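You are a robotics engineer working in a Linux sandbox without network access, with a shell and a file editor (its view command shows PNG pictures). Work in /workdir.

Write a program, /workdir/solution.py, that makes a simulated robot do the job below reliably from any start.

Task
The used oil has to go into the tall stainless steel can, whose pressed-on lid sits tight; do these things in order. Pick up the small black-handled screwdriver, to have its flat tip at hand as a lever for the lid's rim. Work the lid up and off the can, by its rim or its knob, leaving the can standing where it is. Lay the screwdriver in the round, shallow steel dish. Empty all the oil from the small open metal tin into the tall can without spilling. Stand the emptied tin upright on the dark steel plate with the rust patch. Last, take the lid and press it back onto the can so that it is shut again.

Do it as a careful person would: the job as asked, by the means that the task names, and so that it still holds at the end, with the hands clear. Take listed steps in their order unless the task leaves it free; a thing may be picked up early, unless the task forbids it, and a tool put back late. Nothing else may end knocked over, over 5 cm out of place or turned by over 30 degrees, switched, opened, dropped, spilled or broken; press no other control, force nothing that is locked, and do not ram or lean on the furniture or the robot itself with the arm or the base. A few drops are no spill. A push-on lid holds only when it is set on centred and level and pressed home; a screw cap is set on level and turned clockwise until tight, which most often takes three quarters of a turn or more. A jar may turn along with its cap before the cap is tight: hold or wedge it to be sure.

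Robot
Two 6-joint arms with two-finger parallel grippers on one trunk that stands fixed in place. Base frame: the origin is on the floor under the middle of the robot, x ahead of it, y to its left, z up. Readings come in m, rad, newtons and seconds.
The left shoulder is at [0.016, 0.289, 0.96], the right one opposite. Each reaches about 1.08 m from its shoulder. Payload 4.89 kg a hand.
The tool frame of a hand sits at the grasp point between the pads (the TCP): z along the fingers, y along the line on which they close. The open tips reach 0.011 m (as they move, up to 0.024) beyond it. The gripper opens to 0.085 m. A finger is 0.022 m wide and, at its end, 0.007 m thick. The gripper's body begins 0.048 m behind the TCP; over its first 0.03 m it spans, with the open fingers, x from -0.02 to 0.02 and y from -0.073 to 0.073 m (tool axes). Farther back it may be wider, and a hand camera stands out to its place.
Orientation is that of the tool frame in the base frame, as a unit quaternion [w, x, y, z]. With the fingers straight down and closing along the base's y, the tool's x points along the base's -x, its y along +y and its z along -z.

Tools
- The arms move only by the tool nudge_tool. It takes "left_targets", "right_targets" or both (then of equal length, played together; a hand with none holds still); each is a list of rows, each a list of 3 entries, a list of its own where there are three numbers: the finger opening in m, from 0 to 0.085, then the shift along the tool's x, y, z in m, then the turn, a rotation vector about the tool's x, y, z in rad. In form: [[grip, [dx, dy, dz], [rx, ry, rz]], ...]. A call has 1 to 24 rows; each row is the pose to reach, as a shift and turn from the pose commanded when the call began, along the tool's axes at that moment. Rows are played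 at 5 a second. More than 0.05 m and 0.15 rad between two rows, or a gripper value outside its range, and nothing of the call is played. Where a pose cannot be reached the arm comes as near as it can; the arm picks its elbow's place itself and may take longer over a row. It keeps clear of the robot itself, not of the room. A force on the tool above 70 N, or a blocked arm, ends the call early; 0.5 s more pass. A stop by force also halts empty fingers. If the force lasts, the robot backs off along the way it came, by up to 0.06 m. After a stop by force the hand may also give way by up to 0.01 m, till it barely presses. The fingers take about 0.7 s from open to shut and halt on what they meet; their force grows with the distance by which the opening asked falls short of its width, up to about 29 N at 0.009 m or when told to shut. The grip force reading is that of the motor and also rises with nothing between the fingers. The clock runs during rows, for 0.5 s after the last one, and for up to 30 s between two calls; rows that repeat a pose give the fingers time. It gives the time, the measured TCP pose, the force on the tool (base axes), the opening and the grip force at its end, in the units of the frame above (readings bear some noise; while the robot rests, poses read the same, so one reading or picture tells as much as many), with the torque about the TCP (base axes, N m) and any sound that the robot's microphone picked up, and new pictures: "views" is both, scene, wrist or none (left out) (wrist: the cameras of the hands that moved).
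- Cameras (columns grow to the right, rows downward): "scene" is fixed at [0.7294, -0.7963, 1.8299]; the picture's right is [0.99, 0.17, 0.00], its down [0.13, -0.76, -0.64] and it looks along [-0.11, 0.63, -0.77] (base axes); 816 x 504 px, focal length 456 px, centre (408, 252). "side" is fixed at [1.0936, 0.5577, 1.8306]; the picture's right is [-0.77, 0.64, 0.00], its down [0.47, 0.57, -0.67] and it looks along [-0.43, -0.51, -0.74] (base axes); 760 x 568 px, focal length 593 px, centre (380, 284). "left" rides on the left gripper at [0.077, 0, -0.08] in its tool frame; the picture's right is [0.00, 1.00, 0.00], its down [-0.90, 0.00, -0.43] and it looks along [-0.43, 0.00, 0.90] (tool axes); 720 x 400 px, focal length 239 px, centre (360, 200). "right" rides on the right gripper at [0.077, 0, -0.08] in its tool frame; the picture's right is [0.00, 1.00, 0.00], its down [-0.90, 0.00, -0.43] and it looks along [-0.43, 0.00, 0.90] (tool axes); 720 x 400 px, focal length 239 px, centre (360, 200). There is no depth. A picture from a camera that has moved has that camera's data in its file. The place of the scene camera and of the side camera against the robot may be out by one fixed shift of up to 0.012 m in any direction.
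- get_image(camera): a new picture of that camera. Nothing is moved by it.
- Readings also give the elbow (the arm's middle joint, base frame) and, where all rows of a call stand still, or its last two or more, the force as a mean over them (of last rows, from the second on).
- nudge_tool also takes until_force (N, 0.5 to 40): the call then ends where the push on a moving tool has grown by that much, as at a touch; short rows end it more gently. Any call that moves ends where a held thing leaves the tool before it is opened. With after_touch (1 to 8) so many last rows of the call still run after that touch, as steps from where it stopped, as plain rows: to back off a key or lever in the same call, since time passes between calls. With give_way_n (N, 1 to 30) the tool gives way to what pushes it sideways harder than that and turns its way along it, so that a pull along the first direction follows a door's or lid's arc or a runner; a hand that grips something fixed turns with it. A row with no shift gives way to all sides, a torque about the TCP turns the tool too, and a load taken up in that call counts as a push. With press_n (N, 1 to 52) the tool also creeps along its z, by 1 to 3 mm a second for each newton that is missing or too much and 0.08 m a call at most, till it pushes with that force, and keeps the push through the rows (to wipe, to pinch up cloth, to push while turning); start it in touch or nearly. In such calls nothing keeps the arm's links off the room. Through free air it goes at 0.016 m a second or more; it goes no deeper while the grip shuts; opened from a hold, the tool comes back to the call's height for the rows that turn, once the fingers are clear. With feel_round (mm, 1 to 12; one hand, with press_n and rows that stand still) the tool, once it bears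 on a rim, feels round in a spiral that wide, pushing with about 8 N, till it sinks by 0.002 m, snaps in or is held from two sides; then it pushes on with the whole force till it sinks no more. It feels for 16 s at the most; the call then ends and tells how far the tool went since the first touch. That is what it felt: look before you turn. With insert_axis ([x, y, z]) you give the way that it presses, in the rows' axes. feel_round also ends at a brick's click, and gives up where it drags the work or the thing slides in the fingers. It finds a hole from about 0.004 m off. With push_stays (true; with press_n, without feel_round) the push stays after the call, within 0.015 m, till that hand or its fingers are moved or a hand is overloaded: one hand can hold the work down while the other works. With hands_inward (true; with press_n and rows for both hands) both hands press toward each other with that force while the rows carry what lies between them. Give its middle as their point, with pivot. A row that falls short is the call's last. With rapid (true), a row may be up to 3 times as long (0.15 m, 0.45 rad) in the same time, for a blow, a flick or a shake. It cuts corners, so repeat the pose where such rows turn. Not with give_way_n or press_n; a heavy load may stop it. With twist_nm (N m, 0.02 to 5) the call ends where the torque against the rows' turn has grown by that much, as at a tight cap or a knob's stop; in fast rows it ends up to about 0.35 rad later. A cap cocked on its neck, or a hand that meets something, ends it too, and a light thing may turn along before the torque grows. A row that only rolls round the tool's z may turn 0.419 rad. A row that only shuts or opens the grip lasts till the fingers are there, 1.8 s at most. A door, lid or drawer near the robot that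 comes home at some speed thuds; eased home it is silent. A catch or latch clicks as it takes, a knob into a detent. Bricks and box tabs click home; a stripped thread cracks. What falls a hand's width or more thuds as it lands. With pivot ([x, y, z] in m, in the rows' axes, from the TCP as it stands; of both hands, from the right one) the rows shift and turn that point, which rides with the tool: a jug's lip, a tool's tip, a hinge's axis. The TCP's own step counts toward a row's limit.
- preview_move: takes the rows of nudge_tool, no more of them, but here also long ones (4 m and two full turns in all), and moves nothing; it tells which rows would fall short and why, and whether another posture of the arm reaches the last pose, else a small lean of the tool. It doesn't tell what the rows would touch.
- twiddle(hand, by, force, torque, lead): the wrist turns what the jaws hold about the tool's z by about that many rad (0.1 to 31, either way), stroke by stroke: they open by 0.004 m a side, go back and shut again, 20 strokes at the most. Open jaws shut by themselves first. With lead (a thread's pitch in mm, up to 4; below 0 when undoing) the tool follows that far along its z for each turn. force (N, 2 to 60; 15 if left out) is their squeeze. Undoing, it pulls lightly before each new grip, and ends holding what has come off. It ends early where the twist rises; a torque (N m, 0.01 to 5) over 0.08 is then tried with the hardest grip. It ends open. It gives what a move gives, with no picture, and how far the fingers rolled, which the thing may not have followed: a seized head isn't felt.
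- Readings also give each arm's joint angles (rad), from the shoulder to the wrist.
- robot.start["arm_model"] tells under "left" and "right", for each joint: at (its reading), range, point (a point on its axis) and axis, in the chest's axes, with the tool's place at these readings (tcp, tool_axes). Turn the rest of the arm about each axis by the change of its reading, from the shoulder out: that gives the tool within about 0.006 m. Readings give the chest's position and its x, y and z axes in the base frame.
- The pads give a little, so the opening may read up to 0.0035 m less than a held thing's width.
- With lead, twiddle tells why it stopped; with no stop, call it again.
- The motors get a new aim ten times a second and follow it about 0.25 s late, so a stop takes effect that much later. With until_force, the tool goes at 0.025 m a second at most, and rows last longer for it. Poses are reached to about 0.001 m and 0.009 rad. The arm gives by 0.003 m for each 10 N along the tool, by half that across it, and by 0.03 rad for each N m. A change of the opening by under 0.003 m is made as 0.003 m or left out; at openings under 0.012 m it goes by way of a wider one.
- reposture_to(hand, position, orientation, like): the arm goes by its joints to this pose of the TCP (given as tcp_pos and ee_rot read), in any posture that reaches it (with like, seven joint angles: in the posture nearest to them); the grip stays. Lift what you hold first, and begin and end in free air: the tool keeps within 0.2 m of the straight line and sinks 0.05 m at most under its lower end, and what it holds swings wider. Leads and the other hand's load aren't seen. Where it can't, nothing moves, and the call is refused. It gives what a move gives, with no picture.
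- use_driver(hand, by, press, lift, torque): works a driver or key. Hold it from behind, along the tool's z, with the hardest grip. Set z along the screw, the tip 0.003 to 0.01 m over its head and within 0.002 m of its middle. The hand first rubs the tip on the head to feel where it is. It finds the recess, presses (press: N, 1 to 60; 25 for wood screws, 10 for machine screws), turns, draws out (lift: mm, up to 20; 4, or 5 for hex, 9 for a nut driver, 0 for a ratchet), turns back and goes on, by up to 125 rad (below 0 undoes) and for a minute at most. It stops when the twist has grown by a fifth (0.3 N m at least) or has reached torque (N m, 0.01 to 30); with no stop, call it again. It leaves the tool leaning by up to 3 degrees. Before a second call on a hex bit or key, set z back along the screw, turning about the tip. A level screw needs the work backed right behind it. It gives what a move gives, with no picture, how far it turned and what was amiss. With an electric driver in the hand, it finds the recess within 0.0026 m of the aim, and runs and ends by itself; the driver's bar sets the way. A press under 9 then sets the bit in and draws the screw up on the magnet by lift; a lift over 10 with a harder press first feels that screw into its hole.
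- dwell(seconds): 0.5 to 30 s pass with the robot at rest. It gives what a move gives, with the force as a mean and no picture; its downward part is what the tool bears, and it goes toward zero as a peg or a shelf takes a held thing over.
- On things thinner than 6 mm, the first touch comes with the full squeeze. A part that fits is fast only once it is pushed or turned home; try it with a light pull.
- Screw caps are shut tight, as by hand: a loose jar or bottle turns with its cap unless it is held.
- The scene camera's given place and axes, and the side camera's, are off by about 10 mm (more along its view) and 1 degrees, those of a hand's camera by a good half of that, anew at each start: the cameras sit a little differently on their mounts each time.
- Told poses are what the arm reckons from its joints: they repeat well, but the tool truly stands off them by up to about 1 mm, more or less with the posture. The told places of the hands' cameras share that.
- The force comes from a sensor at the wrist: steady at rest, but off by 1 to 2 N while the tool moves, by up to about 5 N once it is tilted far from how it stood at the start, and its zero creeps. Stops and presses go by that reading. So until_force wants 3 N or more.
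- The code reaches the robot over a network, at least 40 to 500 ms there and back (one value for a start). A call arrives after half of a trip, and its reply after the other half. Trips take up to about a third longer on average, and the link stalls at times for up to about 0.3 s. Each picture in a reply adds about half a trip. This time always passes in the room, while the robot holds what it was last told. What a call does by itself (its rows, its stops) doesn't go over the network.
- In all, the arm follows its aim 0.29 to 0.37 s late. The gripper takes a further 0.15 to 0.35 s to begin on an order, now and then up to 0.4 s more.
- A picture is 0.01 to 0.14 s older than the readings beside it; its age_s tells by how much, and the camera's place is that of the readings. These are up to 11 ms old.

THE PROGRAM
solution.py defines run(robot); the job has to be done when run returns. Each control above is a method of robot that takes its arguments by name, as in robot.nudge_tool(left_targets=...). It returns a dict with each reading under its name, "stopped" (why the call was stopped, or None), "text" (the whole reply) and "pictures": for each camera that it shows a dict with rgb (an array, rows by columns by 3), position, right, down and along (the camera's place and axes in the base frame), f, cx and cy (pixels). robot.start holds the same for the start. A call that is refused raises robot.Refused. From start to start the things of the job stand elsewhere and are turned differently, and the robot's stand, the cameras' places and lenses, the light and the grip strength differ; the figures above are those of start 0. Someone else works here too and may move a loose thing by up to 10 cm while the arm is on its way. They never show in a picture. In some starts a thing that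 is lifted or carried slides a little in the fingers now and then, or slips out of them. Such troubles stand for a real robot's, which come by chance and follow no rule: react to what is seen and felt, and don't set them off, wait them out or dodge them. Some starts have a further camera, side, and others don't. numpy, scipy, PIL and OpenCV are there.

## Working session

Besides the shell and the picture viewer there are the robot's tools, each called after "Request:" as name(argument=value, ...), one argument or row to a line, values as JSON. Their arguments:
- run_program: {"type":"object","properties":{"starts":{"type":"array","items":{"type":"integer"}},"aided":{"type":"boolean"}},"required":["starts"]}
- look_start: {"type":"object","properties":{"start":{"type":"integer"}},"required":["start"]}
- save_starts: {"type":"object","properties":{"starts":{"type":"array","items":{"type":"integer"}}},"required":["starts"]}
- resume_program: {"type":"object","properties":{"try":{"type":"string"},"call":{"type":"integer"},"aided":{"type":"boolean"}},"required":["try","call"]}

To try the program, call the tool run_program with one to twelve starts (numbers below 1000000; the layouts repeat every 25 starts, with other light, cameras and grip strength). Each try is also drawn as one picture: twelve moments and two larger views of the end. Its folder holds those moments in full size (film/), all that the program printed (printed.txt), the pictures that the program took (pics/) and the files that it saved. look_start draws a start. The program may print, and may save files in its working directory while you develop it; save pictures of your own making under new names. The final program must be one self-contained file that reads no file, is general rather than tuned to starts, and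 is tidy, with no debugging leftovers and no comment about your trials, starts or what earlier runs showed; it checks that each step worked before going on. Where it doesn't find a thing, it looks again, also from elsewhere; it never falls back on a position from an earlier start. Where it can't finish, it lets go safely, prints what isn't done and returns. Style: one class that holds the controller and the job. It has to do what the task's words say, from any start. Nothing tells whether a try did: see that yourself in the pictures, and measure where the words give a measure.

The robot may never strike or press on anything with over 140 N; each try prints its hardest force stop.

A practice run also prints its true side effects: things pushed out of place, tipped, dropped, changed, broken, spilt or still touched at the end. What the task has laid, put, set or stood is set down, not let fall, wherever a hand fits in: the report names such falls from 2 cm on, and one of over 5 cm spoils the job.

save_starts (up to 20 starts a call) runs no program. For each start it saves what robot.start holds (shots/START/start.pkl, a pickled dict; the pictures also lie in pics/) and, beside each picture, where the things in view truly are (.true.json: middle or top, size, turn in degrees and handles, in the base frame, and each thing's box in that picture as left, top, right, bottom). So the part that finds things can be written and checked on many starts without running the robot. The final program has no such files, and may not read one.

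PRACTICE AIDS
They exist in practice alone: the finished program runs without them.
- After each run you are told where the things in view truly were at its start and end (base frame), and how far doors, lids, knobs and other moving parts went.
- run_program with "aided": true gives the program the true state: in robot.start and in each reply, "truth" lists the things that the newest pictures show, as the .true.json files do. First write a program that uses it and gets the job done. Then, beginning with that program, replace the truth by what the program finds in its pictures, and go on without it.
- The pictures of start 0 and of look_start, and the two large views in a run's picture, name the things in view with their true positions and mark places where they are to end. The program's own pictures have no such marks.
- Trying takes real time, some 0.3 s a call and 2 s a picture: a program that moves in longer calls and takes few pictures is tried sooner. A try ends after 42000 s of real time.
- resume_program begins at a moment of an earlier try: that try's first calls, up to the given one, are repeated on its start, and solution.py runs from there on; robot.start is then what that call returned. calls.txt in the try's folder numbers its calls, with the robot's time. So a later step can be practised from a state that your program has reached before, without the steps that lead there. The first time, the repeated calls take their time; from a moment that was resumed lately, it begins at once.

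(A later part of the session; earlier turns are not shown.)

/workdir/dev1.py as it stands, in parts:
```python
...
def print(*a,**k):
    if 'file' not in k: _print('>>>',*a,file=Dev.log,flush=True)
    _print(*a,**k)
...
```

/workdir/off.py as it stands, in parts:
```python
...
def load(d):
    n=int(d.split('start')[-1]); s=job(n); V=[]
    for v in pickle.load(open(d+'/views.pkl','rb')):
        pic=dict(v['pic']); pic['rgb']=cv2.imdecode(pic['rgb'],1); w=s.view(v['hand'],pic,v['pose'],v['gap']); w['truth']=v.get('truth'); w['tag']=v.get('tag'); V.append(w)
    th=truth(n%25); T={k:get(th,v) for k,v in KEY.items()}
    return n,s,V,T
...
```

View /workdir/runs/093_start164/film.png

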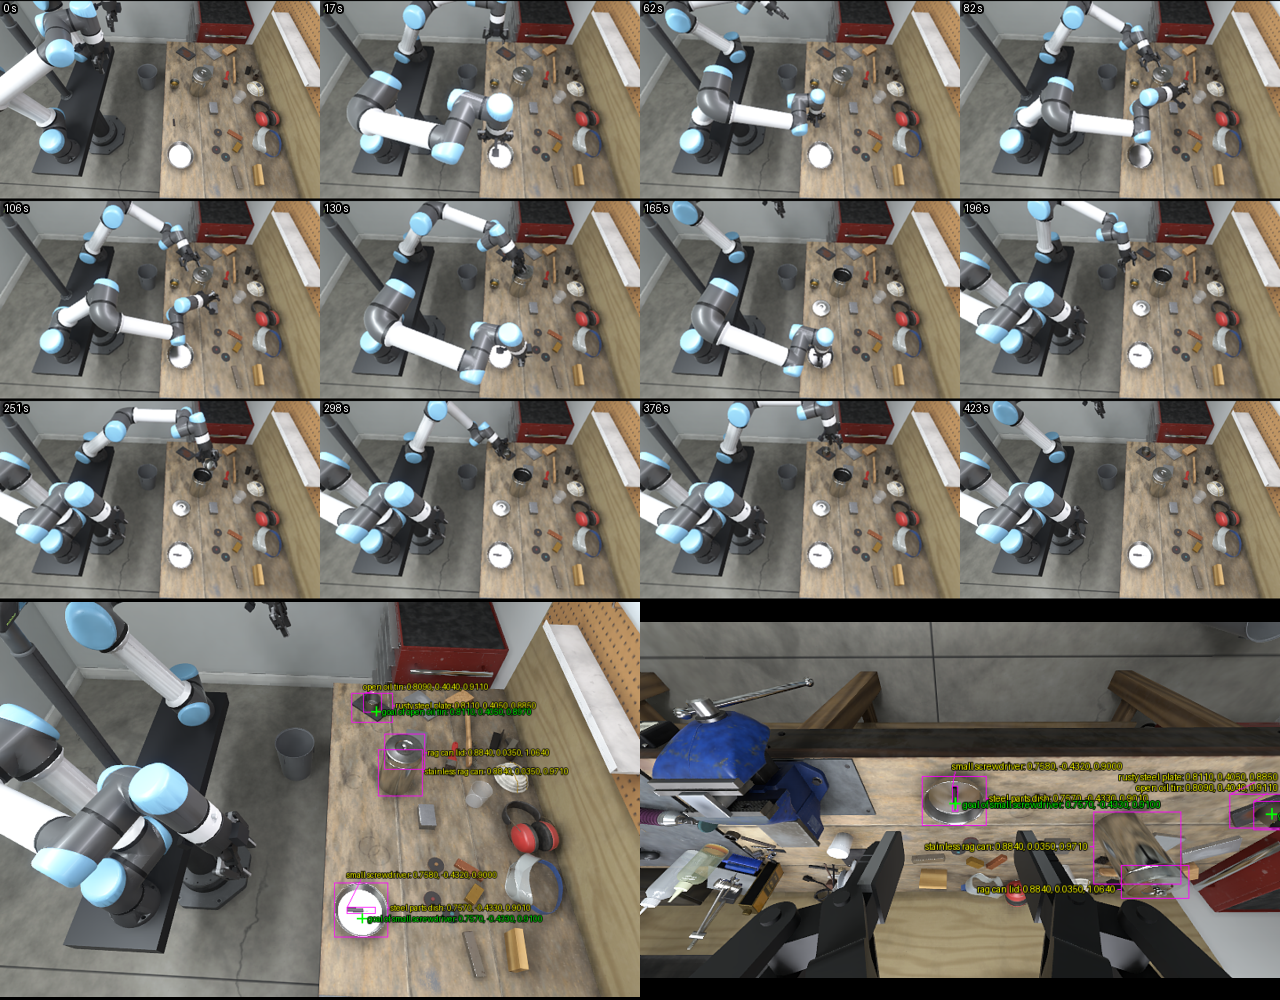

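View /workdir/runs/093_start160/film.png

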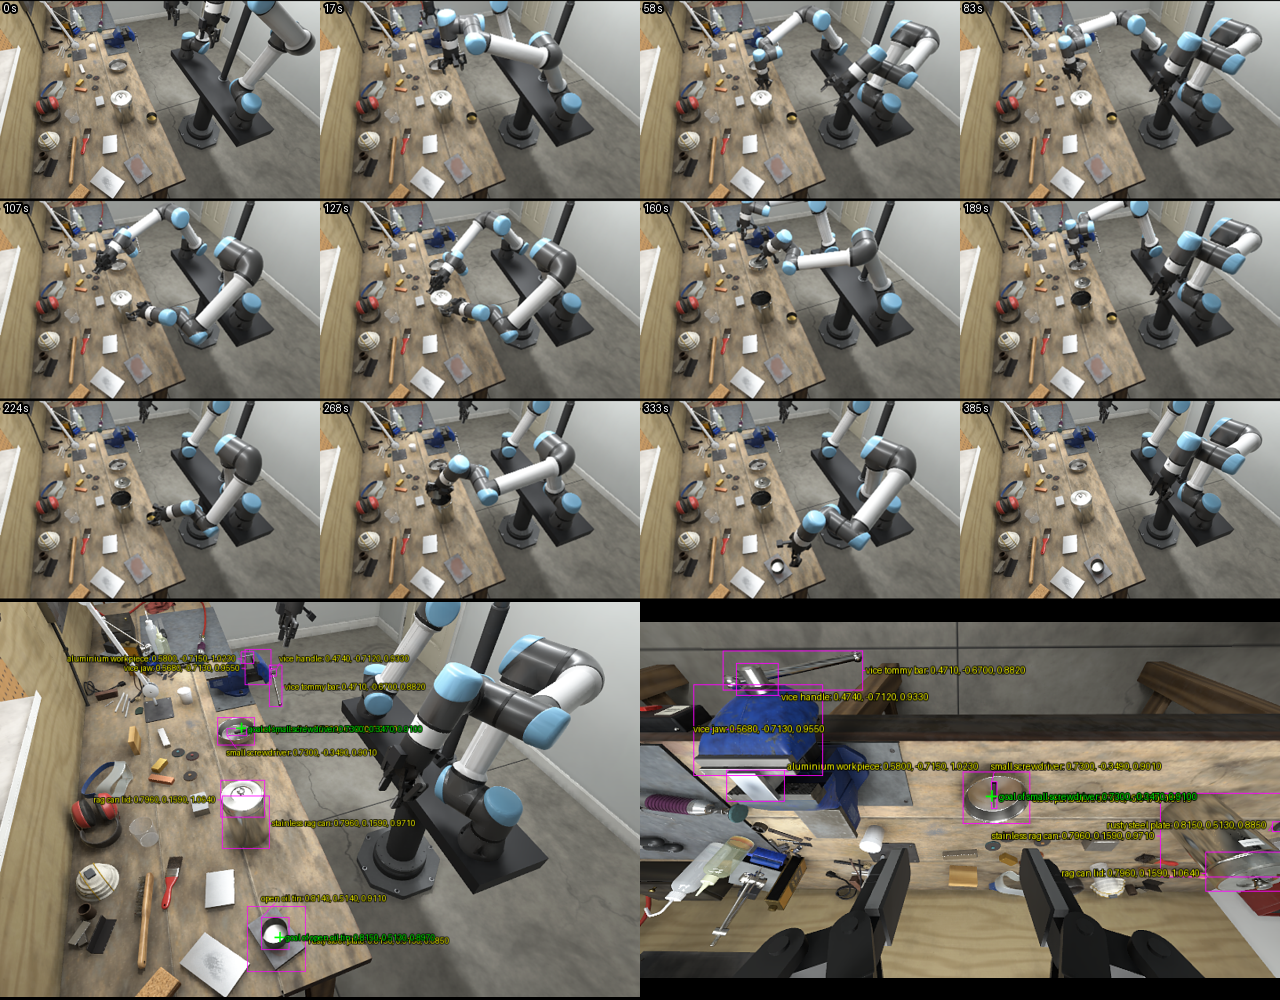

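```bash
cd /workdir && ls runs/093_start164/pics | tail -14; f=$(ls runs/093_start164/pics/*left.json | tail -1); cat $f | head -c 700; echo
cat > sheet93.py <<'E'
import glob, json, numpy as np, cv2
ends={155:(0.618,0.412),156:(0.657,0.559),157:(0.704,0.385),158:(0.701,0.446),159:(0.75,0.519),160:(0.814,0.514),
      161:(0.749,0.508),162:(0.687,0.549),163:(0.702,0.503),164:(0.809,0.404),165:(0.766,0.327),166:(0.607,0.522)}
def key(d,*names):
    for n in names:
        for k in d:
            if k.startswith(n): return d[k]
tiles=[]
for n,xy in ends.items():
    p=np.array([*xy,0.915]); pick=None
    for f in sorted(glob.glob(f'runs/093_start{n}/pics/*left.json')):
        d=json.load(open(f))
        try:
            r=p-np.array(key(d,'position','pos')); z=r@np.array(key(d,'along','looks','forward'))
            u=d['cx']+d['f']*(r@np.array(key(d,'right')))/z; v=d['cy']+d['f']*(r@np.array(key(d,'down')))/z
        except Exception as e:
            print(f,e,d); raise
        if z>0 and np.linalg.norm(r)<0.33 and abs(u-360)<90 and 40<v<340 and np.hypot(*r[:2])<0.17: pick=(f,u,v,z)
    f,u,v,z=pick; im=cv2.imread(f[:-5]+'.png'); h=int(239*0.085/z)
    t=cv2.resize(cv2.getRectSubPix(im,(2*h,2*h),(float(u),float(v))),(300,300),interpolation=cv2.INTER_CUBIC)
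    cv2.putText(t,f'{n} {f.split("/")[-1][:3]}',(5,22),0,0.7,(0,255,255),2); tiles.append(t)
cv2.imwrite('tins093.png',np.vstack([np.hstack(tiles[i:i+4]) for i in (0,4,8)]))
E
python3 sheet93.py && echo ok
```

```text
178_left.json
178_left.png
182_left.json
182_left.png
189_left.json
189_left.png
198_left.json
198_left.png
203_left.json
203_left.png
206_left.json
206_left.png
209_left.json
209_left.png
{"position": [0.673, -0.049, 0.968], "right": [0.6139, 0.7894, 0.0004], "down": [0.2661, -0.2075, 0.9413], "along": [0.7432, -0.5778, -0.3374], "f": 239.1, "cx": 360.0, "cy": 200.0, "age_s": 0.041}
ok
```

View /workdir/tins093.png

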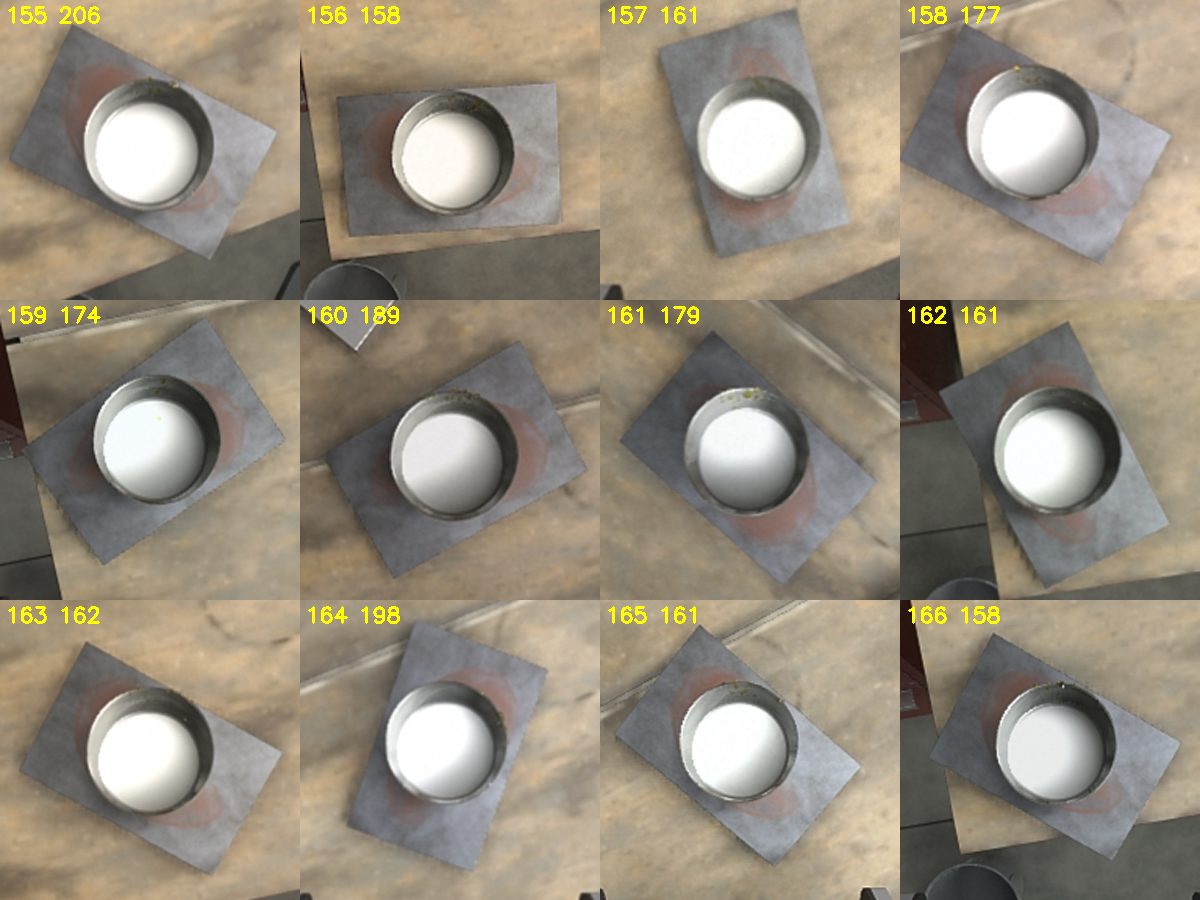

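```bash
cd /workdir && for d in runs/*_start1[0-5][0-9]; do n=${d##*start}; [ $n -le 154 ] && echo "$(basename $d): $(tail -1 $d/printed.txt | cut -c1-90)"; done | grep -v "start10[1-9]\|start11[0-2]"; cmp solution.py runs/093_start166/solution.py && echo "same as the last run"
```

```text
030_start100: The job is done.
051_start113: The job is done.
052_start114: The job is done.
052_start115: The job is done.
052_start116: Not done: shutting the can.
052_start117: The job is done.
052_start118: The job is done.
052_start119: The job is done.
052_start120: Not done: picking up the screwdriver, taking the lid off, laying the screwdriver in the di
052_start121: The job is done.
052_start122: The job is done.
052_start123: Not done: taking the lid off, laying the screwdriver in the dish, pouring the oil, standin
052_start124: The job is done.
052_start125: The job is done.
053_start116: The job is done.
053_start120: The job is done.
053_start123: The job is done.
054_start116: right_grip_force 0.0
055_start116: True
056_start116: right_finger_gap 0.0605
057_start116: [-4.  -0.5  0. ] tilt 0 gap 0.0221 (6, [27, 29, 29, 29, 30, 12])
058_start116: RuntimeError: the lid slipped out of the left hand
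059_start116:    -> (1, [33, 14])
060_start120: right_grip_force 26.8
061_start120: right_grip_force 20.1
062_start120: TypeError: 'NoneType' object is not subscriptable
063_start120: RuntimeError: the screwdriver slipped out of the right hand
064_start120: The job is done.
065_start136: The job is done.
066_start136: The job is done.
067_start136: 
068_start136: 
069_start136: 
070_start136: RuntimeError: the fingers missed the screwdriver
071_start136: 
072_start116: 
073_start136: 
074_start116: 
074_start136: 
075_start136: 
076_start136: 
077_start126: Not done: taking the lid off, laying the screwdriver in the dish, pouring the oil, standin
078_start126: KeyError: 'time_s'
079_start126: KeyError: 'time_s'
080_start126: The job is done.
081_start127: The job is done.
082_start128: The job is done.
082_start129: The job is done.
082_start130: The job is done.
082_start131: The job is done.
082_start132: Not done: taking the lid off, laying the screwdriver in the dish, pouring the oil, standin
082_start133: The job is done.
082_start134: The job is done.
082_start135: The job is done.
082_start137: The job is done.
082_start138: The job is done.
082_start139: Not done: taking the lid off, laying the screwdriver in the dish, pouring the oil, standin
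082_start140: The job is done.
083_start132:     rag can lid [0.699, -0.219, 0.905] -148.0 1 [0.882, 0.928]
084_start139:     rag can lid [0.884, 0.038, 1.064] 175.0 0 [1.042, 1.086]
085_start141: The job is done.
086_start142: The job is done.
086_start143: The job is done.
086_start144: The job is done.
086_start145: Not done: standing the tin on the plate, shutting the can.
086_start146: The job is done.
086_start147: The job is done.
086_start148: The job is done.
086_start149: The job is done.
086_start150: The job is done.
086_start151: The job is done.
086_start152: The job is done.
086_start153: The job is done.
087_start145:     rag can lid [0.697, 0.539, 0.902] 108.0 0 [0.88, 0.924]
088_start144:     rag can lid [0.751, 0.034, 1.064] 83.0 0 [1.042, 1.086]
092_start154: The job is done.
same as the last run
```

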